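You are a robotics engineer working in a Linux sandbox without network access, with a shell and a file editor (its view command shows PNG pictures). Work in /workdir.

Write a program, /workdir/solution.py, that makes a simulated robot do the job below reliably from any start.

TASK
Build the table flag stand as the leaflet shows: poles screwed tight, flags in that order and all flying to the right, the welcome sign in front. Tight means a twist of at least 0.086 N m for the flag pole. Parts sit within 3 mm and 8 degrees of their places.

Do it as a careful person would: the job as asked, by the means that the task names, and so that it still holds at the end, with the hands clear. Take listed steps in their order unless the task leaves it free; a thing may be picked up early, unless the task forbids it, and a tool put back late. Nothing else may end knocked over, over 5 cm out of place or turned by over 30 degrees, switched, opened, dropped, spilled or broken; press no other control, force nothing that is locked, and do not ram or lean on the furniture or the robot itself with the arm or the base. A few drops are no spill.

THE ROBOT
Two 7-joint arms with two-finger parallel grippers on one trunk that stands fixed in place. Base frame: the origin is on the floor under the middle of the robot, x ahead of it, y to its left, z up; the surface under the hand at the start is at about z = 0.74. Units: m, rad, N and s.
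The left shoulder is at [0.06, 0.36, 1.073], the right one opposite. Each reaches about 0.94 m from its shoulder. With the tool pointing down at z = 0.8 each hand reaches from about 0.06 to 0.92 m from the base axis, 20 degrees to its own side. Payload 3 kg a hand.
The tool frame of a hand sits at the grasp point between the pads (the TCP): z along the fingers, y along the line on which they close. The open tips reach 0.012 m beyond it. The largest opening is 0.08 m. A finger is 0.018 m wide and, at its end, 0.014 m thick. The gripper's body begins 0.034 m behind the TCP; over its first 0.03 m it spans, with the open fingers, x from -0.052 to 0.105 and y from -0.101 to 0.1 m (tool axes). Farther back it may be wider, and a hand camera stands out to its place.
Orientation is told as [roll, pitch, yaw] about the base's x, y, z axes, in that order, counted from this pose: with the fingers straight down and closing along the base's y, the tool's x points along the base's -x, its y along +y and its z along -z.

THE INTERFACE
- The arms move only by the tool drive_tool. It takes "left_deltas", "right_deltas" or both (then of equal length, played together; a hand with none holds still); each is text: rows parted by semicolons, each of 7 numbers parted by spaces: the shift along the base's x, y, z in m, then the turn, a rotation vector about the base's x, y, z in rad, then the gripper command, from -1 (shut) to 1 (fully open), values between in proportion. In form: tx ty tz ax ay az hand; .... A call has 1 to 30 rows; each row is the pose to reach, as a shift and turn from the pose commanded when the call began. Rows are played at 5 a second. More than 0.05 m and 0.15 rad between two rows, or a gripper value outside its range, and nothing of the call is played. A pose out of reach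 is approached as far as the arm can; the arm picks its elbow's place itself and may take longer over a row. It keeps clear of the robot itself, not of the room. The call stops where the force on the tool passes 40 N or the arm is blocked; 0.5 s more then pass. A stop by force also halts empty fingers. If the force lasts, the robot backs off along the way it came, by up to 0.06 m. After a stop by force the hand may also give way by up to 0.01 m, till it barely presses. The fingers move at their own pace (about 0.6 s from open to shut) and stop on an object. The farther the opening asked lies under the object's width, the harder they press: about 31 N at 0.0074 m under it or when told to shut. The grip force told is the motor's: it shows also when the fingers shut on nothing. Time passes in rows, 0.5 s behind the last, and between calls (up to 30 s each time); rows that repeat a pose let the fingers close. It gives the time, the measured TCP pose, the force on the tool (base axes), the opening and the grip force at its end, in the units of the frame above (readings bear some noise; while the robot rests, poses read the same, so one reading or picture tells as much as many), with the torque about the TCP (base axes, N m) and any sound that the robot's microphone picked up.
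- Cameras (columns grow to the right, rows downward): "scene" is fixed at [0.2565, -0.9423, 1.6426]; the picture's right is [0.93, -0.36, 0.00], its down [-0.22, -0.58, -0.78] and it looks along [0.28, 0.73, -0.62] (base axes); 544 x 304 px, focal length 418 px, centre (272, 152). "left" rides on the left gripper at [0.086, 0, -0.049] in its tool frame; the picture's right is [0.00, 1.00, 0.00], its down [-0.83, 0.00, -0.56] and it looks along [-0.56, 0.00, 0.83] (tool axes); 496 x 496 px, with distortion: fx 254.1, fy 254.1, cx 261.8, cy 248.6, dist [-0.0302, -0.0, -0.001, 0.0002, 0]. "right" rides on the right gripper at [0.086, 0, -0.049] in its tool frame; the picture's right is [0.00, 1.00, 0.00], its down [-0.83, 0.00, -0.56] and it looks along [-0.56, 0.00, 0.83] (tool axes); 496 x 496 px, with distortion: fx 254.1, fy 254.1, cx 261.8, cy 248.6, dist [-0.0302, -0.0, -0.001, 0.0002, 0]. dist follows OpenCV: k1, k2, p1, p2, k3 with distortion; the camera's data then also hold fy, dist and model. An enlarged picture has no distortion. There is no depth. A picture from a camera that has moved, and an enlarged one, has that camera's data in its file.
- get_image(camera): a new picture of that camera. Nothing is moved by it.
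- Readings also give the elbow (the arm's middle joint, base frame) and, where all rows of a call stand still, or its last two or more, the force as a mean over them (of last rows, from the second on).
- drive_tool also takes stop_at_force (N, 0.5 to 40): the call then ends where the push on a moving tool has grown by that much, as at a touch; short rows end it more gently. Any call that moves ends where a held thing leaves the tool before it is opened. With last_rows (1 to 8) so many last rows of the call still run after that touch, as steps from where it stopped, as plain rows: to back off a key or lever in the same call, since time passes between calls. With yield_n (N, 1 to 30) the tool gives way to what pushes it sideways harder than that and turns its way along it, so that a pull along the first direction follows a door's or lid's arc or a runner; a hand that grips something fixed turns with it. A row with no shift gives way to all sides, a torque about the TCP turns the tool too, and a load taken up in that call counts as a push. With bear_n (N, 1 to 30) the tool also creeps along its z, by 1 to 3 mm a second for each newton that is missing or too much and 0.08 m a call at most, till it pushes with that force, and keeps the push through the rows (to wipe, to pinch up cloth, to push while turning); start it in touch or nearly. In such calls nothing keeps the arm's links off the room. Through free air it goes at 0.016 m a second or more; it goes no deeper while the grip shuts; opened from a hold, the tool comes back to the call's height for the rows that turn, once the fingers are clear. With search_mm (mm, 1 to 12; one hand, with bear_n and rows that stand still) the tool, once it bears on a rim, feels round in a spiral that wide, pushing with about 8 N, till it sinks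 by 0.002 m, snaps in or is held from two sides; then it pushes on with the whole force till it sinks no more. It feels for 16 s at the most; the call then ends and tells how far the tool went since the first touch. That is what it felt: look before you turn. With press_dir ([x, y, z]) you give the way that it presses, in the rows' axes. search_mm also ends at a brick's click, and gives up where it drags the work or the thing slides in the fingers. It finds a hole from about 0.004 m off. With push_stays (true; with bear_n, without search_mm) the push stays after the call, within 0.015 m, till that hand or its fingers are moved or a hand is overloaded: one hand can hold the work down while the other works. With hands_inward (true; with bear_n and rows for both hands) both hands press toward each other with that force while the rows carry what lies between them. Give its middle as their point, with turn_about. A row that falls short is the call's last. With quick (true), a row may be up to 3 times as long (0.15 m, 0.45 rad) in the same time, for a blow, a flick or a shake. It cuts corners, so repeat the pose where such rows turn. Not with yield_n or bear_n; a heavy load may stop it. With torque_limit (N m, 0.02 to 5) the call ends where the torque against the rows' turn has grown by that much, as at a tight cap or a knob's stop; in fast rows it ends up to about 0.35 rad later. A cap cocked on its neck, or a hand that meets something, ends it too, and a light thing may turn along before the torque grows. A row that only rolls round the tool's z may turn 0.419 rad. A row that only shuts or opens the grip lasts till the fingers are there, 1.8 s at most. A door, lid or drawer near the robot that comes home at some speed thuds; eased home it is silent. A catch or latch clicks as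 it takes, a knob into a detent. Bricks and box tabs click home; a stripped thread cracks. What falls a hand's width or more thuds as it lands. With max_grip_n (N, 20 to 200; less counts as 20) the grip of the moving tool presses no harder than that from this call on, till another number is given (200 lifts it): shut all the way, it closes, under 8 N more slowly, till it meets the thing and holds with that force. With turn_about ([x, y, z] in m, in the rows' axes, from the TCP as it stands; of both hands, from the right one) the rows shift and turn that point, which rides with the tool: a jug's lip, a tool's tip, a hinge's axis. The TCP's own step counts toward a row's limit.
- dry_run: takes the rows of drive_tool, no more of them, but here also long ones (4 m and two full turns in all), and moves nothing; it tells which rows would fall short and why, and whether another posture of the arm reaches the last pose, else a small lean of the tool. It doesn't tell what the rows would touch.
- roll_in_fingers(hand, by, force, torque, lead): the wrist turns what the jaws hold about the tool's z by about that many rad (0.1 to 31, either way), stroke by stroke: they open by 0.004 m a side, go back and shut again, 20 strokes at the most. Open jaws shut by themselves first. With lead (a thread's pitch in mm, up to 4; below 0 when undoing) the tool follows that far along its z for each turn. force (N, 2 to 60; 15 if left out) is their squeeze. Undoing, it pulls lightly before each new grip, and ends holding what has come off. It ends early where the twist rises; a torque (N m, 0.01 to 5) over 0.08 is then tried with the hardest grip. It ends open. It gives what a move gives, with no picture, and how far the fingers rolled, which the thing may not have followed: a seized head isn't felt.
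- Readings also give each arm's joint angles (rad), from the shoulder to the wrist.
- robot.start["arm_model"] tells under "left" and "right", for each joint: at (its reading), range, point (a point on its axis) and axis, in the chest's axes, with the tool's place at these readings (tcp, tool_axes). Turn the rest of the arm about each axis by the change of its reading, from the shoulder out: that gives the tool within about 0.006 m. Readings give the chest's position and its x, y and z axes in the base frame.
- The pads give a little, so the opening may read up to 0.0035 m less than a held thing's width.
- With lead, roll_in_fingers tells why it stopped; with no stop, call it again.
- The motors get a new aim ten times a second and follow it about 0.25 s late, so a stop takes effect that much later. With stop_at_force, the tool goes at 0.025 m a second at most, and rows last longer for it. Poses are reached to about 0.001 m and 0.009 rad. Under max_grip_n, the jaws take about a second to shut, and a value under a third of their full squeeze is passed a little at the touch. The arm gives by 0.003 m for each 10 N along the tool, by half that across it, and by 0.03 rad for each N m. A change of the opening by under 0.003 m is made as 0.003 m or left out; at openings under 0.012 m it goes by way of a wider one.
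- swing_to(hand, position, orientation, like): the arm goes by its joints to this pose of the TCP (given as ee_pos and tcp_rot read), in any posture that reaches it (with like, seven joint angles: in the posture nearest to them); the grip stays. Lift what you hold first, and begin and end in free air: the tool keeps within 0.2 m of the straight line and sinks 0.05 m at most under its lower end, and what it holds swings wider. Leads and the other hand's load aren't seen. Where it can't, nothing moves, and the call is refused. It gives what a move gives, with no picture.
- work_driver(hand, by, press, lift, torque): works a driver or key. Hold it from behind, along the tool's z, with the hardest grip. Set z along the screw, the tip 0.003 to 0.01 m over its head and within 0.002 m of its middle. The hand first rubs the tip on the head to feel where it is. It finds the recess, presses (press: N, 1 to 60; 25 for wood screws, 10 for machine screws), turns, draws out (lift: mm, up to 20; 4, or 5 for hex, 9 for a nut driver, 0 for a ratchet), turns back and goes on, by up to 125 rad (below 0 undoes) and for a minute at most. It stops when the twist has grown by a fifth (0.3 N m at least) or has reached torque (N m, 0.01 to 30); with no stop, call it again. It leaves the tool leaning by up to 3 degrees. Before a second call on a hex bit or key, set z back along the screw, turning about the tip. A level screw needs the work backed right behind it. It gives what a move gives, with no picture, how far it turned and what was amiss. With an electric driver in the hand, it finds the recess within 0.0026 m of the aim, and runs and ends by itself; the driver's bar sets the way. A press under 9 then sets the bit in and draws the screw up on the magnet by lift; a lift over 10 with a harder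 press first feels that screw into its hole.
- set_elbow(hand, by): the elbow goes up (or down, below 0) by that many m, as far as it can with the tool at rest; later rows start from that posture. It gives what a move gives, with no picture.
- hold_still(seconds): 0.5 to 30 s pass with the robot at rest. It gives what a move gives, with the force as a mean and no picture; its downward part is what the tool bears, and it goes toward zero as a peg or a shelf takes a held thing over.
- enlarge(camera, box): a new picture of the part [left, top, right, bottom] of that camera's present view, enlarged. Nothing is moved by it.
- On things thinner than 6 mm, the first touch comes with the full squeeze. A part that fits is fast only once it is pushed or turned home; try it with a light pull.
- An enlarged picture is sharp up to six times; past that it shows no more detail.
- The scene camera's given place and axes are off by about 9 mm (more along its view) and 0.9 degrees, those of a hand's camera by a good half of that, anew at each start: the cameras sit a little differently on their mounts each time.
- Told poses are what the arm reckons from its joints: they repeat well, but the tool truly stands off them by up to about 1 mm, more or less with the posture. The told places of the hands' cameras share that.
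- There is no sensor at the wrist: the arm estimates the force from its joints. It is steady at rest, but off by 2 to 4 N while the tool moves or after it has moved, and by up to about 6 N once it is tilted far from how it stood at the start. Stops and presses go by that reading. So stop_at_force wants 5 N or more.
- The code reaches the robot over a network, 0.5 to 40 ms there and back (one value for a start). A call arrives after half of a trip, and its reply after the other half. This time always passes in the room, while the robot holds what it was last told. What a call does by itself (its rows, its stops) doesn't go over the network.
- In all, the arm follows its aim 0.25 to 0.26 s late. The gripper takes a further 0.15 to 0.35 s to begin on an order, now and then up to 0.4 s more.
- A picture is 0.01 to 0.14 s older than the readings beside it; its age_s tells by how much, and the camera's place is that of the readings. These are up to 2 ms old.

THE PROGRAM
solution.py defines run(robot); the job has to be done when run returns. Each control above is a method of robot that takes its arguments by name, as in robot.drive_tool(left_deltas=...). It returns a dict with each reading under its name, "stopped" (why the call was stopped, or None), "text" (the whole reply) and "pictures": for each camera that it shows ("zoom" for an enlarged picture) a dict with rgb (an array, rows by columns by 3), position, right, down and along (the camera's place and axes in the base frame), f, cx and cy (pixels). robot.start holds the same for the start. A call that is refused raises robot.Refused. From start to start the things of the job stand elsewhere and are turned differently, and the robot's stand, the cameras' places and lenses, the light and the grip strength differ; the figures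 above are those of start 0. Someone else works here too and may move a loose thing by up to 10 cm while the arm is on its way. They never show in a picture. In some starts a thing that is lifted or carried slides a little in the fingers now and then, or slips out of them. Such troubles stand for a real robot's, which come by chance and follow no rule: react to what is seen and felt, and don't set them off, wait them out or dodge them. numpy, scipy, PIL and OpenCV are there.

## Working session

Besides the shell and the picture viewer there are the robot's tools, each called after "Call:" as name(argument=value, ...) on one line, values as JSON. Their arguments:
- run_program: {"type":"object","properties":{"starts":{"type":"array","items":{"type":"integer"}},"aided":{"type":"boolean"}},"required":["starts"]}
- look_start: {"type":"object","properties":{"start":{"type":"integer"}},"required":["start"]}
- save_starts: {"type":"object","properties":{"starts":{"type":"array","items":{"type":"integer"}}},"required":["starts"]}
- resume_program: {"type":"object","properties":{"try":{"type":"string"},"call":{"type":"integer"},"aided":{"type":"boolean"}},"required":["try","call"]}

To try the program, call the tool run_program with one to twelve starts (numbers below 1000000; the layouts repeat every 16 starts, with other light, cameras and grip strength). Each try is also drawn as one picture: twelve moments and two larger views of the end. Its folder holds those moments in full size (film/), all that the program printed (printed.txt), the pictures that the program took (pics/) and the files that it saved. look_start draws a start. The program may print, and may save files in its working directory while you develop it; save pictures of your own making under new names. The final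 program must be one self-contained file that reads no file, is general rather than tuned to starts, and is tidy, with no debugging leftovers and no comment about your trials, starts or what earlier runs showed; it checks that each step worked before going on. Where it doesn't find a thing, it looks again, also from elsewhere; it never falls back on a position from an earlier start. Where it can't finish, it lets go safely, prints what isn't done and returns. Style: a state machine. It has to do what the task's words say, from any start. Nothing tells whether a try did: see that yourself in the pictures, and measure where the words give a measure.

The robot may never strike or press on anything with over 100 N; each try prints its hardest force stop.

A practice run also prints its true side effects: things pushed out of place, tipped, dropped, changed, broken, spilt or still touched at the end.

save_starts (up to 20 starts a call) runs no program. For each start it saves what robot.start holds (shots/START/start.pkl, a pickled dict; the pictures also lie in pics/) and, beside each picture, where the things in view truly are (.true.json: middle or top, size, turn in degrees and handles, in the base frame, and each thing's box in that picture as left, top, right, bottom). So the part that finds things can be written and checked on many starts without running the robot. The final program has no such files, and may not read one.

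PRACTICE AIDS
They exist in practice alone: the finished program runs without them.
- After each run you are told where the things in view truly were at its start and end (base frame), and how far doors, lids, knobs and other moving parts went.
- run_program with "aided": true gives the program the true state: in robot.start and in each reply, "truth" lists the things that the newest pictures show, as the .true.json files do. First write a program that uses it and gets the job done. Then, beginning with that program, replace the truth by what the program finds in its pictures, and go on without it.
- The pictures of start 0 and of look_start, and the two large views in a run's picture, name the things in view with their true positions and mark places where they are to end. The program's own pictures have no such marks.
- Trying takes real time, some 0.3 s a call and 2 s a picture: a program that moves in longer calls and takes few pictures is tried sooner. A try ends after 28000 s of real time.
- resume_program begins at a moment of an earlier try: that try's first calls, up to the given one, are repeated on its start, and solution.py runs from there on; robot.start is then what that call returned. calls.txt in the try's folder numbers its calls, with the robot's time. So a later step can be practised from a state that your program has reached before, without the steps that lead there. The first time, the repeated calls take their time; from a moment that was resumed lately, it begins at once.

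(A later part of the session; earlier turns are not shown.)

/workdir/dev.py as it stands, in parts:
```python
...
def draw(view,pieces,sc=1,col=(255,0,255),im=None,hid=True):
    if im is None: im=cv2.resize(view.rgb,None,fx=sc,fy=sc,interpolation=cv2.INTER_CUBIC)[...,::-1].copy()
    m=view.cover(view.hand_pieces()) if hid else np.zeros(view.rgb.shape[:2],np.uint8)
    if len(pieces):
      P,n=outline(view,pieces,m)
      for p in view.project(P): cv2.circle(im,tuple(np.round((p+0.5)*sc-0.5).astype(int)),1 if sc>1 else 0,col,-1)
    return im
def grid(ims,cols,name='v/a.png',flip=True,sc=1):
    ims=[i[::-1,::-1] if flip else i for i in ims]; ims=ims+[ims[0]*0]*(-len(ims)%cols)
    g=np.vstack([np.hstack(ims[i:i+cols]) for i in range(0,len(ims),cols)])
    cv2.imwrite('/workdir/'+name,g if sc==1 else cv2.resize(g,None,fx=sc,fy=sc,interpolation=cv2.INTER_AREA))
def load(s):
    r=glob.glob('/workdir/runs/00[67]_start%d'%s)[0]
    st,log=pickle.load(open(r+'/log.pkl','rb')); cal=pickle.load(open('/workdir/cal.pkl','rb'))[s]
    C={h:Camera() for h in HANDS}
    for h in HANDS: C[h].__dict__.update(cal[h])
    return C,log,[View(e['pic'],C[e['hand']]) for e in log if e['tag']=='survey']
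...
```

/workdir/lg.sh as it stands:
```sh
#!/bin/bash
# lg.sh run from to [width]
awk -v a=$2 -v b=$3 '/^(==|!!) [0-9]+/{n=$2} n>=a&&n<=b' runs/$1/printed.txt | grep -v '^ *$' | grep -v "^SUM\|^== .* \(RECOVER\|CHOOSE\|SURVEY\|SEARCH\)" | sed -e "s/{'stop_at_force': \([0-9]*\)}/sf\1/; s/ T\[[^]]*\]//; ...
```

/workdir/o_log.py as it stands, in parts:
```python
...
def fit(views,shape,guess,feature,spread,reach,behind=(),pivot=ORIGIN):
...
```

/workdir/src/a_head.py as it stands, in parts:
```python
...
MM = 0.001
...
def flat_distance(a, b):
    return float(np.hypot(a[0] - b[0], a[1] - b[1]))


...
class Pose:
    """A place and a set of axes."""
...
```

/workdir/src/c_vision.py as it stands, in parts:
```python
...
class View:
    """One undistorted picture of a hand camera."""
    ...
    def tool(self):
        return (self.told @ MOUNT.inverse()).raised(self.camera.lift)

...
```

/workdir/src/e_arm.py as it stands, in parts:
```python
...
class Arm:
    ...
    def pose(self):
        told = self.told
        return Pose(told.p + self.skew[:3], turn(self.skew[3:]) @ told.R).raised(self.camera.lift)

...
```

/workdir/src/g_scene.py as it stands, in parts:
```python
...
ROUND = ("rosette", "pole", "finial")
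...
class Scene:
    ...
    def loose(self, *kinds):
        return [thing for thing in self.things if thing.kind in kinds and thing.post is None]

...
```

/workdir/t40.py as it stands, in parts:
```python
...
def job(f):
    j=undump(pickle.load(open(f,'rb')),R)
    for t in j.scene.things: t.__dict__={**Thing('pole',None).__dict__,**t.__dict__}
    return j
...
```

```bash
cd /workdir; cat o_log.py o_r.py; cat t16.py t40.py; cat sub.py; cat dev.py | head -60
```

```text
import pickle,time,os,traceback
np.set_printoptions(precision=2,suppress=True,linewidth=220)
class Logged:
    def __init__(s,robot,n=0): s._r=robot; s.n=n; s.start=robot.start; s.Refused=robot.Refused; s.last=robot.start
    def __getattr__(s,k):
        f=getattr(s._r,k)
        def g(**kw):
            s.n+=1; o=f(**kw)
            if k not in('enlarge','get_image','dry_run'):
                s.last=o
                h=kw.get('hand') or ('left' if 'left_deltas' in kw else 'right'); ex={a:b for a,b in kw.items() if 'deltas' not in a and a not in('hand','position','orientation','like')}
                rows=kw.get(h+'_deltas','').split(';')
                if VERB or ex or o['stopped']:
                    print('  #%d %s %s n%d %s p%s F%s T%s op%.1f g%.0f %s'%(s.n,k[:5],h[0],len(rows),ex or '',np.round(np.array(o[h+'_ee_pos'])*1000,1).tolist(),o[h+'_contact_force'],o[h+'_wrist_torque'],o[h+'_opening']*1000,o[h+'_grasp_force'],(o['stopped'] or '')[:60]),
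                          {a:b for a,b in o.items() if not a.startswith(('left','right','chest','stopped')) and a not in('text','stopped','clock','pictures','truth')} or '')
            return o
        return g
VERB=False; LOG=[None]; FITS=[]
_fit=fit
def fit(views,shape,guess,feature,spread,reach,behind=(),pivot=ORIGIN):
    p,q=_fit(views,shape,guess,feature,spread,reach,behind,pivot)
    if spread[0]!=30 and shape is not SIGN_EDGE:
        d=guess.inverse()@p; n=LOG[0].n; v=views[-1]; name='fit_%03d_%d'%(n,len(FITS)); FITS.append(name)
        print('  %s q%.2f d%s r%s'%(name,q,d.p*1000,np.round(turn_of(d.R)*1000)))
        im=v.rgb[...,::-1].copy(); m=cv2.dilate(v.cover(v.hand_pieces()+list(behind)),np.ones((7,7),np.uint8))
        P,_=outline(v,[p(x) for x in shape],m,5.0)
        for x in v.project(P): cv2.circle(im,tuple(np.round(x).astype(int)),1,(255,0,255),-1)
        im=im[::-1,::-1].copy(); cv2.putText(im,'%s %.2f'%(name[4:],q),(5,22),0,0.7,(255,255,255),2); cv2.imwrite(name+'.jpg',im)
        pickle.dump(dump((views,shape,guess,spread,reach,list(behind),pivot,getattr(feature,'__name__',''),[c.cell_contents for c in feature.__closure__ or ()])),open(name+'.pkl','wb'))
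    return p,q
def dump(o,memo=None):
    memo={} if memo is None else memo
    if type(o) in(list,tuple): return type(o)(dump(x,memo) for x in o)
    if isinstance(o,dict): return {k:dump(v,memo) for k,v in o.items() if k not in('pictures','truth') }
    if isinstance(o,Logged): return {'@':'robot'}
    if isinstance(o,State): return {'@':'State','v':o.name}
    if isinstance(o,Plan): return {'@':'Plan','v':[dump(x,memo) for x in o]}
    if type(o).__name__ in globals() and type(o) is globals()[type(o).__name__] and hasattr(o,'__dict__') and not isinstance(o,Rotation):
        if id(o) not in memo:
            memo[id(o)]=d={'@':type(o).__name__}; d.update({k:dump(v,memo) for k,v in o.__dict__.items() if k!='views'})
        return memo[id(o)]
    return o
def undump(o,robot=None,memo=None):
    memo={} if memo is None else memo
    if isinstance(o,(list,tuple)): return type(o)(undump(x,robot,memo) for x in o)
    if isinstance(o,dict):
        if o.get('@')=='robot': return robot
        if o.get('@')=='State': return State[o['v']]
        if o.get('@')=='Plan': return Plan(*undump(o['v'],robot,memo))
        if '@' in o:
            if id(o) not in memo:
                c=globals()[o['@']]; memo[id(o)]=x=c.__new__(c); x.__dict__.update({k:undump(v,robot,memo) for k,v in o.items() if k!='@'})
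            return memo[id(o)]
        return {k:undump(v,robot,memo) for k,v in o.items()}
    return o
def checkpoint(job,name=''):
    print('== checkpoint',job.robot.n,name); pickle.dump(dump(job),open('job_%03d.pkl'%job.robot.n,'wb'))
def begin(robot):
    if 'RESUME' in globals():
        def far(x):
            rp=max((a['reply'] for a in pickle.loads(x[1])['arms']),key=lambda q:q['clock'])
            return sum(np.abs(np.subtract(rp[h+'_ee_pos'],robot.start[h+'_ee_pos'])).sum() for h in HANDS)+1e-4*abs(rp['clock']-robot.start['clock'])
        n,b=min(RESUME,key=far); print('resume',n)
        r=LOG[0]=Logged(robot,n); job=undump(pickle.loads(b),r); job.views=[]
        for a in job.arms: a.reply=robot.start
        for t in job.scene.things: t.__dict__={**Thing('pole',None).__dict__,**t.__dict__}
        return job
    LOG[0]=Logged(robot); return Job(LOG[0])
def snap(arm,name,pts,margin):
    v=arm.look(pts,margin); cv2.imwrite('snap_%03d_%s.jpg'%(LOG[0].n,name),v.rgb[::-1,::-1,::-1]); return v
STOP=lambda job,e: False
def truth(job,tag):
    o=job.robot._r.get_image(camera='scene'); job.robot.n+=1; T=list(o.get('truth') or [])
    for t in T:
        if t.get('tilt',0)>2: print('   T',t['name'],t['centre'],t.get('yaw'),t.get('tilt'))
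def beliefs(job):
    for t in job.scene.things:
        if t.kind not in('stud','peg') and (t.doubts or not t.standing): print('   B',t.kind,t.colour or '',t.post,np.round(t.points.mean(0),3).tolist(),round(math.degrees(t.pose.yaw)),'lean',round(math.degrees(t.pose.lean)),'doubts %d'%t.doubts if t.doubts else '')
SUM=[]
_cs=Worker.check_seat
def check_seat(s,arm,part):
    h,t=_cs(s,arm,part); print('check',part.kind,part.post,round(h*1000,1),round(math.degrees(t),1)); return h,t
Worker.check_seat=check_seat
_ca=Job.calibrate_arm
def calibrate_arm(s,arm): _ca(s,arm); print('cal',arm.name,arm.camera.mend*1000,round(arm.camera.lift*1000,2))
Job.calibrate_arm=calibrate_arm
_lo=locate
def locate(views,thing,place,known):
    p=_lo(views,thing,place,known); n=LOG[0].n
    pickle.dump(dump((views,thing,place,known)),open('loc_%03d.pkl'%n,'wb')); print('  locate',n,thing.kind,place,p and (p.p,round(math.degrees(p.lean))))
    return p
def save(s): pickle.dump(dump(s),open('job_%03d.pkl'%s.robot.n,'wb'))
def step(s):
    st=s.state; p=s.plan; t0=time.process_time()
    if st not in(State.SEARCH,State.LAY_OUT,State.CHECK) and (st is State.CHOOSE or not os.path.exists('job_%03d.pkl'%s.robot.n)): save(s)
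    info=()
    if p.thing and st in(State.TAKE,State.SWING,State.PICK_UP,State.PUSH):
        g=p.thing.pose.inverse()@p.grasp
        info=(p.thing.colour or p.thing.kind,p.post,p.arm.name,'%.1f'%p.cost,g.p*1000,'tilt %.0f'%math.degrees(p.grasp.lean),p.width and 'w%.0f'%(p.width*1000) or '',p.end.p-p.grasp.p if p.end else '')
    print('== %d %s t%.0f w%.0f'%(s.robot.n,st.name,s.robot.last['clock'],time.time()-T0),*info)
    if st in(State.MEND,State.PICK_UP,State.PUSH,State.HAND_OVER,State.LAY_DOWN): SUM.append('%d %s'%(s.robot.n,st.name))
    try:
        nx=getattr(s,st.value)()
        if st is State.SURVEY: pickle.dump(dump((s.views,s.scene)),open('survey_%03d.pkl'%s.robot.n,'wb'))
        if st is State.SEARCH: beliefs(s)
    except (Trouble,s.robot.Refused) as e:
        where=[f.name for f in traceback.extract_tb(e.__traceback__)][2:]
        print('!! %d %s: %s'%(s.robot.n,st.name,e),where); SUM.append('%d!%s %s: %s'%(s.robot.n,st.name,p.thing and p.thing.kind,'slip' if 'slipped' in str(e) else str(e)[:50]))
        print('   text:',[l for l in s.robot.last['text'].split('\n') if not l.startswith(('left_','right_','chest','clock'))],[s.robot.last[h+'_joint angles'] for h in HANDS])
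        s.setbacks+=1
        if st is State.LAY_OUT: pickle.dump(dump((s.views,s.scene)),open('survey_%03d.pkl'%s.robot.n,'wb'))
        if STOP(s,e): s.state=State.RECOVER; save(s); return State.END
        return State.RECOVER
    if time.process_time()-t0>15: print('   cpu %.0f'%(time.process_time()-t0))
    return nx
Job.step=step
def main(job): job.run()
def run(robot):
    global T0; T0=time.time()
    job=begin(robot)
    try: main(job)
    except Exception: print(traceback.format_exc()); SUM.append('CRASH '+traceback.format_exc()[-300:])
    print('\n'*1+' '*2500); print('SUM',job.robot.n,sum(t.done for t in job.scene.things),'w%.0f'%(time.time()-T0),'; '.join(SUM))
from dev import *
exec(open('o_log.py').read().split('_fit=fit')[0]); exec('def dump'+open('o_log.py').read().split('def dump')[1].split('def checkpoint')[0])
def getfit(f):
    views,shape,guess,spread,reach,behind,pivot,name,cl=undump(pickle.load(open(f,'rb')))
    return views,shape,guess,(likeness(cl[0]) if cl else globals()[name]),spread,reach,behind,pivot
if __name__=='__main__':
  ims=[]
  for f in sorted(glob.glob('runs/02[12]_start4/fit_*.pkl')):
    a=list(getfit(f))
    if tuple(a[4])!=(2,0.3,2,30,30,0): continue
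    o=[]
    for sp in ((2,0.3,2,30,30,0),(0.4,0.3,3,15,15,0),(0.2,0.2,3,8,8,0)):
        a[4]=sp; p,q=fit(*a); d=a[2].inverse()@p; o.append('q%.2f %s'%(q,d([0,0,0.0228])*1000-(0,0,22.8)))
    print(f[-14:],*o,sep='   ')
    ims.append(cv2.imread(f[:-3]+'jpg'))
  grid(ims,5,flip=False,sc=0.75)
from t16 import *
class R: start={}; Refused=KeyError
def job(f):
    j=undump(pickle.load(open(f,'rb')),R)
    for t in j.scene.things: t.__dict__={**Thing('pole',None).__dict__,**t.__dict__}
    return j
def show(sc,arms,kinds=None,always=False):
    P=Planner(sc,arms)
    for t in sc.fallen():
        if kinds and t.kind not in kinds: continue
        t0=time.time(); p=P.rescue(t); t1=time.time()
        print(t.kind,t.colour or '',t.points.mean(0),'lean %.0f'%math.degrees(t.pose.lean),'cost %.1f %.1fs'%(p.cost,t1-t0),end=' ')
        if p.arm: g=t.pose.inverse()@p.grasp; print(p.arm.name,g.p*1000,g.R[:,2],'w%.0f'%(p.width*1000),'tilt %.0f'%math.degrees(p.grasp.lean),stands(g),end=' ')
        if p.cost>6 or always:
            d=P.push(t); print('| push %.1f %.1fs'%(d.cost,time.time()-t1),*((d.arm.name,d.grasp.p*1000,(d.end.p-d.grasp.p)*1000,'tilt %.0f'%math.degrees(d.grasp.lean)) if d.arm else ()),end='')
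        print()
if __name__=='__main__':
    for f in ('040_start1/job_132','040_start5/job_131','040_start5/job_236','040_start7/job_231'):
        j=job('runs/%s.pkl'%f); print(f,end=' '); show(j.scene,j.arms)
    arms=[Arm(R,h) for h in HANDS]
    for s,sc in undump(pickle.load(open('v/fallen.pkl','rb'))):
        if s in(0,5,14): print(s); show(sc,arms,('flag','sign'))
def sub(f,a,b):
    f='/workdir/'+f; s=open(f).read(); assert s.count(a)==1,(f,a,s.count(a)); open(f,'w').write(s.replace(a,b))
import glob,pickle,time,sys
for f in sorted(glob.glob('/workdir/src/*.py')): exec(compile(open(f).read(),f,'exec'))
np.set_printoptions(precision=2,suppress=True,linewidth=200)
def draw(view,pieces,sc=1,col=(255,0,255),im=None,hid=True):
    if im is None: im=cv2.resize(view.rgb,None,fx=sc,fy=sc,interpolation=cv2.INTER_CUBIC)[...,::-1].copy()
    m=view.cover(view.hand_pieces()) if hid else np.zeros(view.rgb.shape[:2],np.uint8)
    if len(pieces):
      P,n=outline(view,pieces,m)
      for p in view.project(P): cv2.circle(im,tuple(np.round((p+0.5)*sc-0.5).astype(int)),1 if sc>1 else 0,col,-1)
    return im
def grid(ims,cols,name='v/a.png',flip=True,sc=1):
    ims=[i[::-1,::-1] if flip else i for i in ims]; ims=ims+[ims[0]*0]*(-len(ims)%cols)
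    g=np.vstack([np.hstack(ims[i:i+cols]) for i in range(0,len(ims),cols)])
    cv2.imwrite('/workdir/'+name,g if sc==1 else cv2.resize(g,None,fx=sc,fy=sc,interpolation=cv2.INTER_AREA))
def load(s):
    r=glob.glob('/workdir/runs/00[67]_start%d'%s)[0]
    st,log=pickle.load(open(r+'/log.pkl','rb')); cal=pickle.load(open('/workdir/cal.pkl','rb'))[s]
    C={h:Camera() for h in HANDS}
    for h in HANDS: C[h].__dict__.update(cal[h])
    return C,log,[View(e['pic'],C[e['hand']]) for e in log if e['tag']=='survey']
def mkview(d):
    v=View.__new__(View); v.__dict__.update(d); v.told=Pose(**d['told']); c=Camera(); c.__dict__.update(d['camera']); v.camera=c; return v
def meas(r):
    log,T=pickle.load(open('/workdir/runs/%s/log.pkl'%r,'rb'))
    return [(e['tag'],mkview(e['v'])) for e in log],[Thing(k,Pose(**p),c) for k,c,p in T]
def pfit(views,fn,p0,feature,windows=(14,10,7,4,3,3),hide=None,sig=3.0):
    p0=np.array(p0,float); p=p0.copy(); maps=[feature(*v.tints()).astype(np.float32) for v in views]
    masks=[cv2.dilate(v.cover(v.hand_pieces()+(hide or [])),np.ones((7,7),np.uint8)) for v in views]
    def sd(v,piece,spots):
        h=cv2.convexHull(v.project(piece).astype(np.float32),returnPoints=False)[:,0]; q=v.project(piece)[h]; e=np.roll(q,-1,0)-q; l=np.linalg.norm(e,axis=1); k=l>1e-3
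        n=np.c_[e[k,1],-e[k,0]]/l[k,None]; return (spots@n.T-(q[k]*n).sum(1)).max(1)
    for w in windows:
        M=[]; P=fn(p)
        for v,m,mask in zip(views,maps,masks):
            allm=v.cover(P)|mask
            for i,piece in enumerate(P):
                pts,n=outline(v,[piece],allm)
                if len(pts)<2: continue
                px=v.project(pts); o,s=nearest_edges(m,px,n,w); M.append((v,i,px+n*o[:,None],ramp(s,0.02,0.1)/np.sqrt(1+(o/(0.35*w))**2)))
        def res(q):
            P=fn(q); return np.concatenate([wt*sd(v,P[i],sp) for v,i,sp,wt in M]+[(q-p0)/sig])
        r=least_squares(res,p,max_nfev=10,diff_step=None,x_scale=1.0); p=r.x
    return p,np.sqrt(np.mean(r.fun**2))
```

```bash
cd /workdir; cat src/d_survey.py | sed -n 1,60p >/dev/null; for s in 16 17 18 19 20 21 22 23 24 26 28 30; do echo "--- $s"; grep -a "^check" runs/044_start$s/printed.txt | awk '{printf "%s%s:%s/%s ", substr($2,1,3),$3,$4,$5} END{print ""}' | cut -c1-700; done
```

```text
--- 16
ros3:0.1/0.0 ros2:-0.3/0.0 ros1:-0.7/0.0 ros0:-0.4/0.0 pol3:1.3/0.0 pol2:1.0/0.0 pol1:0.1/0.0 pol0:-0.6/0.0 fla2:1.1/0.1 
--- 17
ros3:0.0/0.0 ros2:-0.2/0.0 ros1:0.1/0.0 ros0:-0.3/0.0 pol3:0.7/0.0 pol2:0.1/0.0 pol1:0.2/0.0 pol0:-0.4/0.0 fla3:0.5/-0.1 fla2:-1.3/-0.5 fla1:0.8/-0.6 fla0:0.1/0.2 fin3:-1.6/0.0 fin2:-0.3/0.0 fin1:0.9/0.0 fin0:0.6/0.0 sig4:3.1/-0.0 sig4:-2.0/0.1 fla3:-2.7/0.3 fla2:-0.7/-0.0 fla1:0.9/-0.1 fla0:-0.8/0.8 
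--- 18
ros3:-0.2/0.0 ros2:0.5/0.0 ros1:-0.2/0.0 ros0:0.1/0.0 pol3:0.5/0.0 pol2:0.5/0.0 pol1:0.2/0.0 pol0:0.1/0.0 fla3:0.1/-0.0 fla2:0.7/0.3 fla1:-0.1/-0.5 fla0:0.0/-0.4 fin3:2.6/0.0 fin3:-0.2/0.0 fin2:0.7/0.0 fin1:1.0/0.0 fin0:1.2/0.0 sig4:-2.9/-0.1 fla3:2.1/-0.9 fla3:5.3/-0.1 fla2:0.2/0.1 fla1:1.8/-0.3 fla0:0.8/0.6 fla3:1.3/-0.2 
--- 19

--- 20
ros3:-0.0/0.0 ros2:-0.8/0.0 ros1:-0.6/0.0 ros0:-1.0/0.0 pol3:1.2/0.0 pol2:-0.2/0.0 pol1:0.5/0.0 pol0:0.2/0.0 fla3:-0.2/8.1 fla3:-0.4/0.1 fla2:-0.0/-0.5 fla1:-0.8/-0.0 fla0:-0.5/0.2 fin3:2.9/0.0 fin3:0.6/0.0 fin2:2.1/0.0 fin2:1.6/0.0 fin1:1.2/0.0 fin0:2.0/0.0 sig4:-0.7/0.1 fla3:-1.6/1.5 fla2:1.5/-0.5 fla1:-1.3/-0.2 fla0:-2.5/1.1 
--- 21
ros3:0.4/0.0 ros2:0.4/0.0 ros1:-0.2/0.0 ros0:0.9/0.0 pol3:0.6/0.0 pol2:-0.2/0.0 pol1:0.5/0.0 pol0:0.5/0.0 fla3:-1.7/0.1 fla2:0.0/0.1 fla1:0.7/0.5 fla0:0.8/0.2 fin3:2.3/0.0 fin3:2.5/0.0 fin3:2.5/0.0 fin3:2.7/0.0 fin3:2.7/0.0 fin3:2.7/0.0 fin3:2.9/0.0 fin3:2.9/0.0 fin3:3.0/0.0 fin3:2.8/0.0 fin3:2.6/0.0 fin3:2.3/0.0 fin3:2.1/0.0 
--- 22
ros3:0.3/0.0 ros2:-0.1/0.0 ros1:-0.3/0.0 ros0:0.3/0.0 pol3:1.8/0.0 pol2:-0.1/0.0 pol1:1.4/0.0 pol0:0.4/0.0 fla3:0.3/0.4 fla2:-0.8/-0.1 fla1:1.5/0.4 fla0:0.7/-0.2 fin3:-0.7/0.0 fin2:1.6/0.0 fin1:1.2/0.0 fin0:1.4/0.0 sig4:1.0/0.0 fla3:-2.5/0.9 fla2:-3.0/0.5 fla1:1.5/0.7 fla0:-1.5/0.9 
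--- 23
ros3:0.7/0.0 ros2:0.7/0.0 ros1:0.3/0.0 ros0:0.7/0.0 pol3:0.7/0.0 pol3:0.8/0.0 pol2:0.7/0.0 pol1:-0.3/0.0 pol0:1.5/0.0 fla3:0.4/0.2 fla2:-0.8/0.0 fla1:0.6/0.2 
--- 24
ros3:-0.6/0.0 ros2:0.6/0.0 ros1:-0.6/0.0 ros0:-0.2/0.0 pol3:0.4/0.0 pol2:0.9/0.0 pol1:-0.8/0.0 pol0:0.2/0.0 fla3:-0.4/-0.4 fla2:0.3/-0.2 fla1:-0.1/-8.4 fla1:-1.4/0.7 fla0:-0.1/0.1 fin3:1.7/0.0 fin2:0.7/0.0 fin1:-0.0/0.0 fin0:2.0/0.0 sig4:-2.8/0.1 fla3:1.8/0.9 fla2:-0.5/0.8 fla1:-1.4/0.9 fla0:1.4/1.0 
--- 26
ros3:-0.3/0.0 ros2:-0.6/0.0 ros1:-0.6/0.0 ros0:0.2/0.0 pol3:1.4/0.0 pol2:1.0/0.0 pol1:2.1/0.0 pol1:-2.3/0.0 pol0:3.0/0.0 pol0:-2.5/0.0 fla3:0.5/0.4 fla2:0.7/-0.1 fla1:-1.6/0.4 fla0:-3.5/0.2 fin3:3.1/0.0 fin3:-0.3/0.0 fin2:2.8/0.0 fin2:2.9/0.0 fin2:2.5/0.0 fin2:2.6/0.0 fin2:2.9/0.0 fin2:2.7/0.0 fin2:3.0/0.0 fin2:3.1/0.0 fin2:2.8/0.0 fin2:2.9/0.0 fin2:2.7/0.0 fin2:2.6/0.0 fin2:2.5/0.0 
--- 28
ros3:0.5/0.0 ros2:0.7/0.0 ros1:0.8/0.0 ros0:0.8/0.0 pol3:-0.1/0.0 pol2:0.5/0.0 pol1:1.3/0.0 pol0:0.8/0.0 fla3:-0.6/-4.4 fla3:-0.9/0.5 fla2:0.6/0.4 fla1:0.7/0.5 fla0:0.4/-0.3 fin3:1.2/0.0 fin2:1.4/0.0 fin1:1.8/0.0 fin0:2.0/0.0 sig4:4.7/-0.0 sig4:-2.0/-0.1 fla3:0.6/1.3 fla2:1.1/0.6 fla1:-0.6/-1.1 fla0:-1.1/0.1 
--- 30
ros3:0.1/0.0 ros2:-0.4/0.0 ros1:2.3/0.0 ros1:1.5/0.0 ros0:-0.2/0.0 pol3:0.6/0.0 pol2:0.8/0.0 pol1:0.8/0.0 pol0:0.1/0.0 pol0:0.1/0.0 pol0:0.6/0.0 pol0:0.7/0.0 pol0:-0.2/0.0 pol0:-0.2/0.0 pol0:0.9/0.0 pol0:0.5/0.0 pol0:0.8/0.0 pol0:0.8/0.0 pol0:0.8/0.0 pol0:0.9/0.0 pol0:0.6/0.0 
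```

```bash
cd /workdir; grep -an "FIT\|MEND" runs/044_start21/printed.txt | tail -22 | head -12; ./lg.sh 044_start21 500 600 150 | head -70
```

```text
107:== 287 FIT t505 w581
123:== 335 FIT t716 w847
139:== 374 FIT t890 w1104
155:== 415 FIT t1064 w1333
173:== 456 FIT t1240 w1561
190:== 478 FIT t1274 w1611
207:== 498 FIT t1308 w1651
238:== 542 FIT t1380 w1741
253:== 568 FIT t1423 w1798
262:== 582 MEND t1444 w1830
269:== 593 MEND t1460 w1851
276:== 605 MEND t1477 w1872
== 512 CHECK t1331 w1682
  fit_513_85 q1.00 d[ 0.04 -0.1   0.75] r[ 0. -0.  8.]
  fit_513_86 q0.37 d[ 0.06 -0.1   0.7 ] r[ 0.  0. 23.]
  fit_513_87 q0.37 d[ 0.02 -0.1   0.72] r[ 0. -0.  5.]
check flag 1 0.7 0.5
== 513 TAKE t1331 w1685 blue None left 1.2 [ 0.  0. 51.] tilt 15  
  fit_517_88 q0.98 d[2.91 2.4  0.06] r[  1.   0. -11.]
  fit_517_89 q0.57 d[2.56 2.77 0.04] r[ 0.  0. 29.]
  fit_517_90 q0.56 d[3.25 1.91 0.04] r[ 1.  0. -0.]
  #519 drive l n7 sf9 p[808.4, 68.4, 806.2] F[0.8, -0.7, 0.1] op24.0 g0  
  fit_523_91 q0.99 d[-0.28 -0.1  -0.16] r[-1.  0. -6.]
== 523 PUT_DOWN t1349 w1702
  fit_527_92 q0.99 d[ 0.44  0.15 -0.65] r[ 2. -9.  3.]
  #529 drive l n8 sf8 p[409.7, 29.5, 796.3] F[0.9, -1.3, 0.8] op10.9 g44  
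  #530 drive l n5 sf8 p[409.9, 29.6, 791.8] F[1.5, -0.6, 1.2] op10.9 g44  
  fit_535_93 q1.00 d[-0.83 -0.08  0.11] r[ 1.  1. -2.]
  fit_535_94 q0.56 d[-0.88 -0.22  0.07] r[1. 1. 0.]
  fit_535_95 q0.55 d[-0.88  0.06  0.08] r[  1.   0. -15.]
== 535 TAKE t1371 w1731 blue 0 left 1.6 [ 0.  0. 47.] tilt 0  
  fit_537_96 q1.00 d[0.2  0.25 0.03] r[-1.  1. -1.]
  fit_537_97 q0.48 d[0.17 0.31 0.04] r[ 0.  0. -8.]
  fit_537_98 q0.45 d[0.19 0.26 0.03] r[0. 0. 4.]
  #539 drive l n8 sf9 p[409.1, 30.1, 786.2] F[0.6, -1.7, 0.4] op23.8 g0  
  fit_542_99 q1.00 d[-0.29 -0.11  0.22] r[-2.  5.  1.]
== 542 FIT t1380 w1741
  fit_547_100 q1.00 d[-0.19 -0.11  0.14] r[-2.  0. -1.]
  fit_547_101 q1.00 d[ 0.09  0.21 -0.  ] r[-0.  0. -0.]
  #553 drive l n8 sf7 p[561.1, 353.6, 1004.3] F[2.0, -1.5, 1.1] op11.1 g44  
  #554 drive l n17 sf8 p[561.1, 353.2, 940.1] F[1.6, -0.9, 0.4] op11.1 g44  
== 556 CHECK t1404 w1775
  fit_557_102 q0.87 d[-0.16  0.36  0.83] r[-0.  0.  4.]
  fit_557_103 q0.45 d[-0.11  0.34  0.73] r[-0. -0. 12.]
  fit_557_104 q0.46 d[0.02 0.35 0.65] r[-0.  0.  8.]
check flag 0 0.8 0.2
== 557 TAKE t1404 w1779 finial 3 right 0.3 [ 0.   0.  22.8] tilt 0  
  fit_563_105 q0.97 d[ 0.76 -0.79  0.03] r[0. 0. 0.]
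  #565 drive r n8 sf9 p[735.7, -141.3, 762.5] F[0.5, 1.2, 0.7] op33.0 g0  
  fit_568_106 q1.00 d[ 0.17 -0.23  0.44] r[-8. -4.  0.]
== 568 FIT t1423 w1798
  fit_573_107 q1.00 d[ 0.04 -0.02 -0.08] r[-1.  3.  0.]
  fit_573_108 q0.83 d[-2.04  1.58  0.  ] r[ -0.   0. -12.]
  fit_573_109 q1.00 d[-0.11 -1.69 -0.  ] r[-0.  0.  0.]
  #577 drive r n8 sf7 p[511.1, 57.2, 980.0] F[-2.8, 1.7, 1.5] op14.6 g44  
  #578 drive r n10 {'bear_n': 20} p[511.8, 58.1, 973.8] F[-5.4, 0.1, 19.7] op14.8 g44  
== 581 CHECK t1444 w1829
  fit_582_110 q0.61 d[-0.68 -0.44  2.34] r[-0.  0. -0.]
check finial 3 2.3 0.0
== 582 MEND t1444 w1830
  fit_584_111 q0.72 d[ 0.22 -0.85  1.08] r[-0.  0.  0.]
  #586 drive r n7 sf9 p[510.7, 55.6, 978.7] F[0.9, 0.8, 1.0] op31.8 g0  
  #589 drive r n10 {'bear_n': 20} p[511.0, 56.5, 977.7] F[-2.5, -1.7, 20.7] op14.5 g44  
== 592 CHECK t1460 w1850
  fit_593_112 q0.65 d[ 0.11 -0.84  2.54] r[-0.  0. -0.]
check finial 3 2.5 0.0
== 593 MEND t1460 w1851
  fit_595_113 q0.68 d[ 0.29 -0.2   0.6 ] r[-0.  0.  0.]
  #597 drive r n7 sf9 p[511.5, 56.6, 978.7] F[-0.1, 0.6, 1.3] op32.5 g0  
  #601 drive r n10 {'bear_n': 20} p[511.0, 56.9, 977.1] F[-2.7, -2.4, 20.5] op14.5 g44  
```

```bash
cd /workdir; for s in 17 18 20 22 24 28 21 26; do echo "--- $s"; grep -a -B3 "^check finial\|CHECK: a finial" runs/044_start$s/printed.txt | grep -a "fit_\|!!" | head -8| cut -c1-80; done; cat mont.py
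```

```text
--- 17
  fit_524_111 q0.41 d[-0.13 -2.07  1.84] r[ 0. -0. -0.]
!! 524 CHECK: a finial is not where it was expected ['check_seat', 'check_seat',
  fit_559_112 q0.64 d[ 0.67 -2.21 -1.57] r[ 0.  0. -0.]
  fit_580_118 q0.91 d[-0.02 -0.34 -0.26] r[-0.  0. -0.]
  fit_606_124 q0.82 d[-0.43  0.3   0.88] r[-0.  0.  0.]
  fit_631_130 q0.99 d[-0.47  0.17  0.62] r[-0.  0. -0.]
--- 18
  fit_558_247 q0.93 d[-0.28 -0.52  2.56] r[ 0.  0. -0.]
  fit_569_249 q0.45 d[ 0.25  0.29 -1.42] r[-0. -0. -0.]
!! 569 CHECK: a finial is not where it was expected ['check_seat', 'check_seat',
  fit_604_250 q0.64 d[-0.34  1.15 -0.17] r[-0. -0.  0.]
  fit_626_256 q0.90 d[-0.12  0.46  0.69] r[-0.  0.  0.]
  fit_651_262 q0.50 d[ 0.18 -0.19 -2.12] r[ 0.  0. -0.]
!! 651 CHECK: a finial is not where it was expected ['check_seat', 'check_seat',
  fit_686_263 q0.96 d[1.27 0.22 0.98] r[-0.  0. -0.]
--- 20
  fit_656_209 q0.73 d[ 0.97 -0.98  2.85] r[0. 0. 0.]
  fit_671_211 q0.62 d[0.05 2.73 0.64] r[-0. -0.  0.]
  fit_695_217 q0.88 d[-0.22 -0.49  2.08] r[-0. -0.  0.]
  fit_710_219 q0.66 d[-0.04  2.61  1.64] r[-0.  0. -0.]
  fit_733_225 q0.91 d[0.03 0.82 1.15] r[-0.  0.  0.]
  fit_760_231 q0.75 d[-0.52 -0.26  1.98] r[-0. -0. -0.]
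--- 22
  fit_840_311 q0.44 d[-0.6   0.44  0.9 ] r[ 0.  0. -0.]
!! 840 CHECK: a finial is not where it was expected ['check_seat', 'check_seat',
  fit_875_312 q0.56 d[-0.46  0.54 -0.74] r[-0.  0. -0.]
  fit_897_318 q0.88 d[-0.04  0.6   1.65] r[ 0. -0.  0.]
  fit_920_324 q0.91 d[-0.57 -0.14  1.23] r[-0. -0.  0.]
  fit_942_330 q0.74 d[-0.26  0.64  1.4 ] r[-0.  0.  0.]
--- 24
  fit_516_140 q0.71 d[ 0.51 -0.77  1.71] r[0. 0. 0.]
  fit_542_146 q0.96 d[ 0.68 -0.25  0.73] r[-0.  0. -0.]
  fit_578_155 q0.91 d[ 0.75 -0.29 -0.03] r[ 0.  0. -0.]
  fit_603_161 q0.84 d[-0.69  0.3   1.97] r[-0.  0. -0.]
--- 28
  fit_636_241 q0.92 d[-0.05  0.83  1.17] r[ 0.  0. -0.]
  fit_660_247 q0.96 d[-0.   -0.43  1.45] r[ 0.  0. -0.]
  fit_685_253 q0.88 d[ 0.35 -0.06  1.78] r[-0.  0. -0.]
  fit_712_259 q0.75 d[0.04 0.65 1.97] r[-0.  0. -0.]
--- 21
  fit_582_110 q0.61 d[-0.68 -0.44  2.34] r[-0.  0. -0.]
  fit_593_112 q0.65 d[ 0.11 -0.84  2.54] r[-0.  0. -0.]
  fit_605_114 q0.67 d[ 0.12 -0.97  2.55] r[-0.  0.  0.]
  fit_616_116 q0.65 d[ 0.18 -1.07  2.66] r[-0.  0.  0.]
  fit_627_118 q0.68 d[ 0.15 -1.01  2.65] r[-0.  0. -0.]
  fit_638_120 q0.57 d[ 0.07 -0.72  2.69] r[-0.  0. -0.]
  fit_649_122 q0.71 d[ 0.1  -1.    2.86] r[-0.  0. -0.]
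  fit_660_124 q0.69 d[ 0.1  -0.91  2.85] r[-0.  0. -0.]
--- 26
  fit_601_201 q0.75 d[-1.3  -0.38  3.12] r[ 0. -0. -0.]
  fit_618_203 q0.55 d[-0.03 -1.82 -0.25] r[ 0.  0. -0.]
  fit_642_209 q0.74 d[-0.76 -0.2   2.79] r[ 0. -0.  0.]
  fit_653_211 q0.68 d[-0.44 -0.53  2.9 ] r[ 0. -0.  0.]
  fit_664_213 q0.68 d[-0.44 -0.62  2.48] r[ 0. -0. -0.]
  fit_675_215 q0.65 d[-0.48 -0.79  2.61] r[ 0. -0.  0.]
  fit_686_217 q0.68 d[-0.45 -0.64  2.9 ] r[ 0. -0.  0.]
  fit_697_219 q0.69 d[-0.44 -0.6   2.69] r[ 0. -0.  0.]
import sys
from PIL import Image
# mont.py out cols scale rot files...
out,cols,sc,rot=sys.argv[1],int(sys.argv[2]),float(sys.argv[3]),int(sys.argv[4])
ims=[Image.open(f).convert('RGB') for f in sys.argv[5:]]
ims=[i.rotate(rot,expand=True).resize((int((i.width if rot%180==0 else i.height)*sc),int((i.height if rot%180==0 else i.width)*sc)),Image.LANCZOS) for i in ims]
w=max(i.width for i in ims);h=max(i.height for i in ims)
W=Image.new('RGB',(w*cols,h*((len(ims)+cols-1)//cols)))
for k,i in enumerate(ims): W.paste(i,(w*(k%cols),h*(k//cols)))
W.save(out)
```

```bash
cd /workdir; R=runs/044_start; python mont.py v/a.png 4 0.7 0 ${R}17/fit_524_111.jpg ${R}18/fit_569_249.jpg ${R}18/fit_651_262.jpg ${R}22/fit_840_311.jpg ${R}20/fit_671_211.jpg ${R}26/fit_642_209.jpg ${R}21/fit_582_110.jpg ${R}17/fit_631_130.jpg
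```

```text
(no output)
```

View /workdir/v/a.png

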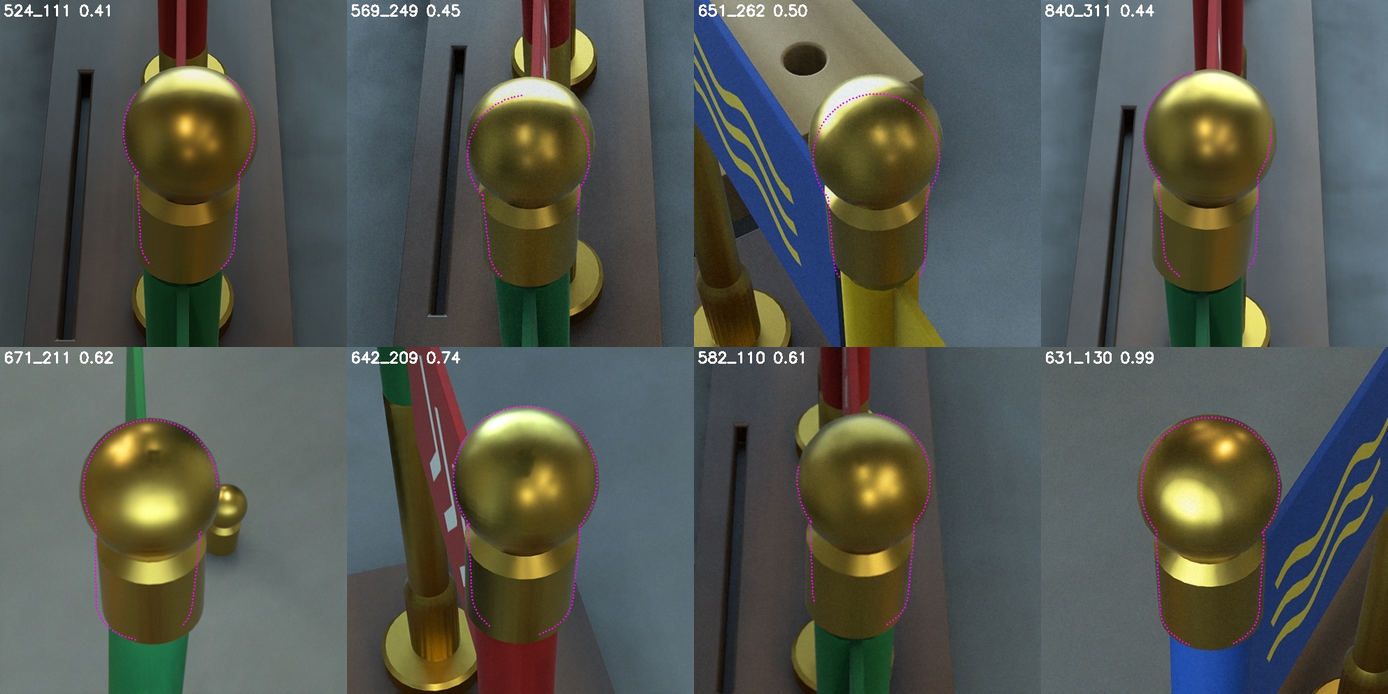

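```bash
cd /workdir; ls runs/044_start19 | grep -v "^fit_\|^job_\|^survey_" | head; ./lg.sh 044_start19 0 130 200 | head -30
```

```text
calls.txt
film
film.png
pics
printed.txt
solution.py
== 28 LAY_OUT t30 w29
== 28 CALIBRATE t30 w54
!! 53 CALIBRATE: the pictures of the left camera do not agree ['calibrate_arm', 'calibrate_arm']
   text: ["left joints allow a turn about the tool's z of: [3.316, -3.316]"] [[0.206, 0.456, 0.339, 2.014, 0.105, 1.018, -0.988], [-0.674, -0.541, 0.0, 2.475, 0.0, 1.21, -0.674]]
== 80 LAY_OUT t110 w133
== 80 CALIBRATE t110 w163
!! 105 CALIBRATE: the pictures of the left camera do not agree ['calibrate_arm', 'calibrate_arm']
   text: ["left joints allow a turn about the tool's z of: [3.316, -3.316]"] [[0.204, 0.459, 0.337, 2.005, 0.106, 1.025, -0.991], [-0.668, -0.539, -0.005, 2.475, -0.003, 1.21, -0.67]]
```

```bash
cd /workdir; ./lg.sh 044_start30 520 620 230 | head -50
```

```text
== 529 CHECK t1328 w1679
  fit_530_69 q0.99 d[-1.37 -0.12  0.14] r[-0.  0. -0.]
check pole 0 0.1 0.0
== 530 TIGHTEN t1328 w1680
  fit_537_70 q0.89 d[ 0.27 -1.35 -1.49] r[ 0. -0. -0.]
  #540 drive r n9  p[378.4, 154.2, 881.9] F[-2.4, -0.8, -0.3] op11.0 g45 stop5 force on the tool passed  
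!! 541 TIGHTEN: the tightening stroke was cut short (stop5 force on the tool passed its limit at 40 N (the readings are from after the stop); the commanded pose is now the measured one) ['wrench']
   text: ["right joints allow a turn about the tool's z of: [4.712, -1.92]", 'stops so far: 1, the hardest at 40 N'] [[-0.67, -0.541, -0.003, 2.475, -0.002, 1.208, -0.672], [1.646, 0.443, -0.621, 2.253, 2.84, 0.625, -2.693]]
== 570 REVISIT t1390 w1749
== 575 CHECK t1403 w1759
  fit_576_71 q0.98 d[-0.05  0.11 -0.03] r[-0.  0. -0.]
check pole 0 0.1 0.0
== 576 TIGHTEN t1403 w1761
!! 581 TIGHTEN: there is no room to tighten a pole ['wrench']
   text: ['stops so far: 1, the hardest at 40 N'] [[-0.672, -0.545, 0.0, 2.48, -0.002, 1.203, -0.677], [0.838, 0.016, 0.154, 2.079, -0.007, 1.051, -0.284]]
== 610 REVISIT t1445 w1810
== 613 CHECK t1454 w1817
  fit_614_72 q1.00 d[0.48 0.08 0.5 ] r[-0.  0.  0.]
check pole 0 0.6 0.0
== 614 TIGHTEN t1454 w1818
!! 617 TIGHTEN: there is no room to tighten a pole ['wrench']
   text: ['stops so far: 1, the hardest at 40 N'] [[-0.672, -0.541, -0.002, 2.475, -0.002, 1.208, -0.67], [0.951, 0.01, 0.038, 2.084, -0.002, 1.042, -0.29]]
```

```bash
cd /workdir; sed -n 26,56p runs/044_start19/calls.txt | cut -c1-110; ls runs/044_start19/pics | head -40 | tr '\n' ' '; cat runs/044_start19/pics/$(ls runs/044_start19/pics | grep json | sed -n 12p); ls runs/044_start19/*.pkl | head
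```

```text
26 27.5 s drive_tool
27 29.6 s swing_to
28 29.7 s enlarge
29 41.6 s drive_tool
30 44.5 s swing_to
31 45.4 s drive_tool
32 47.6 s swing_to
33 49.1 s drive_tool
34 49.1 s enlarge
35 52.5 s drive_tool
36 52.5 s enlarge
37 57.5 s drive_tool
38 58.9 s drive_tool
39 58.9 s enlarge
40 62.0 s drive_tool
41 62.1 s enlarge
42 65.4 s drive_tool
43 65.5 s enlarge
44 68.8 s drive_tool
45 68.9 s enlarge
46 72.2 s drive_tool
47 72.3 s enlarge
48 74.6 s drive_tool
49 74.7 s enlarge
50 76.4 s drive_tool
51 76.4 s enlarge
52 78.8 s drive_tool
53 78.8 s enlarge
54 82.5 s drive_tool
55 84.9 s drive_tool
56 86.8 s swing_to
000_left.json 000_left.png 000_right.json 000_right.png 000_scene.json 000_scene.png 006_zoom.json 006_zoom.png 009_zoom.json 009_zoom.png 013_zoom.json 013_zoom.png 016_zoom.json 016_zoom.png 022_zoom.json 022_zoom.png 026_zoom.json 026_zoom.png 029_zoom.json 029_zoom.png 033_zoom.json 033_zoom.png 041_zoom.json 041_zoom.png 043_zoom.json 043_zoom.png 047_zoom.json 047_zoom.png 049_zoom.json 049_zoom.png 052_zoom.json 052_zoom.png 054_zoom.json 054_zoom.png 057_zoom.json 057_zoom.png 059_zoom.json 059_zoom.png 061_zoom.json 061_zoom.png {"position": [0.442, 0.1378, 1.0693], "right": [0.9926, 0.1214, 0.0012], "down": [0.0996, -0.8211, 0.5619], "along": [0.0692, -0.5577, -0.8272], "f": 1485.0, "cx": 246.9, "cy": 762.7, "age_s": 0.031}runs/044_start19/job_000.pkl
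runs/044_start19/job_028.pkl
runs/044_start19/job_053.pkl
runs/044_start19/job_054.pkl
runs/044_start19/job_080.pkl
runs/044_start19/job_105.pkl
runs/044_start19/job_106.pkl
runs/044_start19/job_132.pkl
runs/044_start19/job_167.pkl
runs/044_start19/job_168.pkl
```

```bash
cd /workdir; cat > t50.py <<'E'
from t40 import *
import json,os
from PIL import Image
def pic(f):
    d=json.load(open(f[:-3]+'json')); d['rgb']=np.array(Image.open(f).convert('RGB')); return d
def calviews(run,k0,cam):
    fs=sorted(glob.glob('runs/%s/pics/*_zoom.png'%run),key=lambda f:int(os.path.basename(f).split('_')[0]))[k0:k0+10]
    vs=[View(pic(f),cam) for f in fs]
    return [vs[:3],vs[3:6]]+[[v] for v in vs[6:]]
if __name__=='__main__':
    j=job('runs/044_start19/job_053.pkl'); sc=j.scene; arm=j.arms[0]
    G=calviews('044_start19',8,arm.camera)
    place=G[0][0].tool.p
    part=min(sc.loose('rosette','finial'),key=lambda t:flat_distance(t.pose.p,place)); print(part.kind,part.pose.p,[ (t.kind,t.pose.p) for t in sc.loose('rosette','finial')])
    screens=[piece for other in sc.loose(*ROUND) if other is not part for piece in other.pieces]
    ims=[]
    for g in G:
        for v in g:
            p,q=fit([v],part.shape,Pose(part.pose.p),brass,(30,30,10,0,0,0),25*MM,screens); print(round(q,2),(p.p-part.pose.p)*1000)
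            ims.append(draw(v,[p(x) for x in part.shape]))
    grid(ims,5,sc=0.6)
E
python t50.py
```

```text
rosette [0.45 0.05 0.74] [('rosette', array([ 0.47, -0.01,  0.74])), ('rosette', array([0.71, 0.19, 0.74])), ('rosette', array([ 0.73, -0.02,  0.74])), ('rosette', array([0.45, 0.05, 0.74])), ('finial', array([ 0.59, -0.36,  0.74])), ('finial', array([ 0.48, -0.39,  0.74])), ('finial', array([ 0.78, -0.35,  0.74])), ('finial', array([ 0.68, -0.05,  0.74]))]
0.89 [  5.04 -10.11 -18.39]
0.6 [ -4.12  -4.27 -17.68]
0.62 [ 10.07  -1.17 -13.78]
0.96 [  9.91  -0.49 -10.26]
0.94 [  5.57  -9.11 -10.6 ]
0.95 [ -2.94  -5.09 -10.06]
0.94 [ 5.05 -8.85 -9.93]
0.96 [  5.62  -8.68 -10.56]
0.96 [ 9.48 -8.35 -9.24]
0.95 [  1.23  -9.48 -10.28]
```

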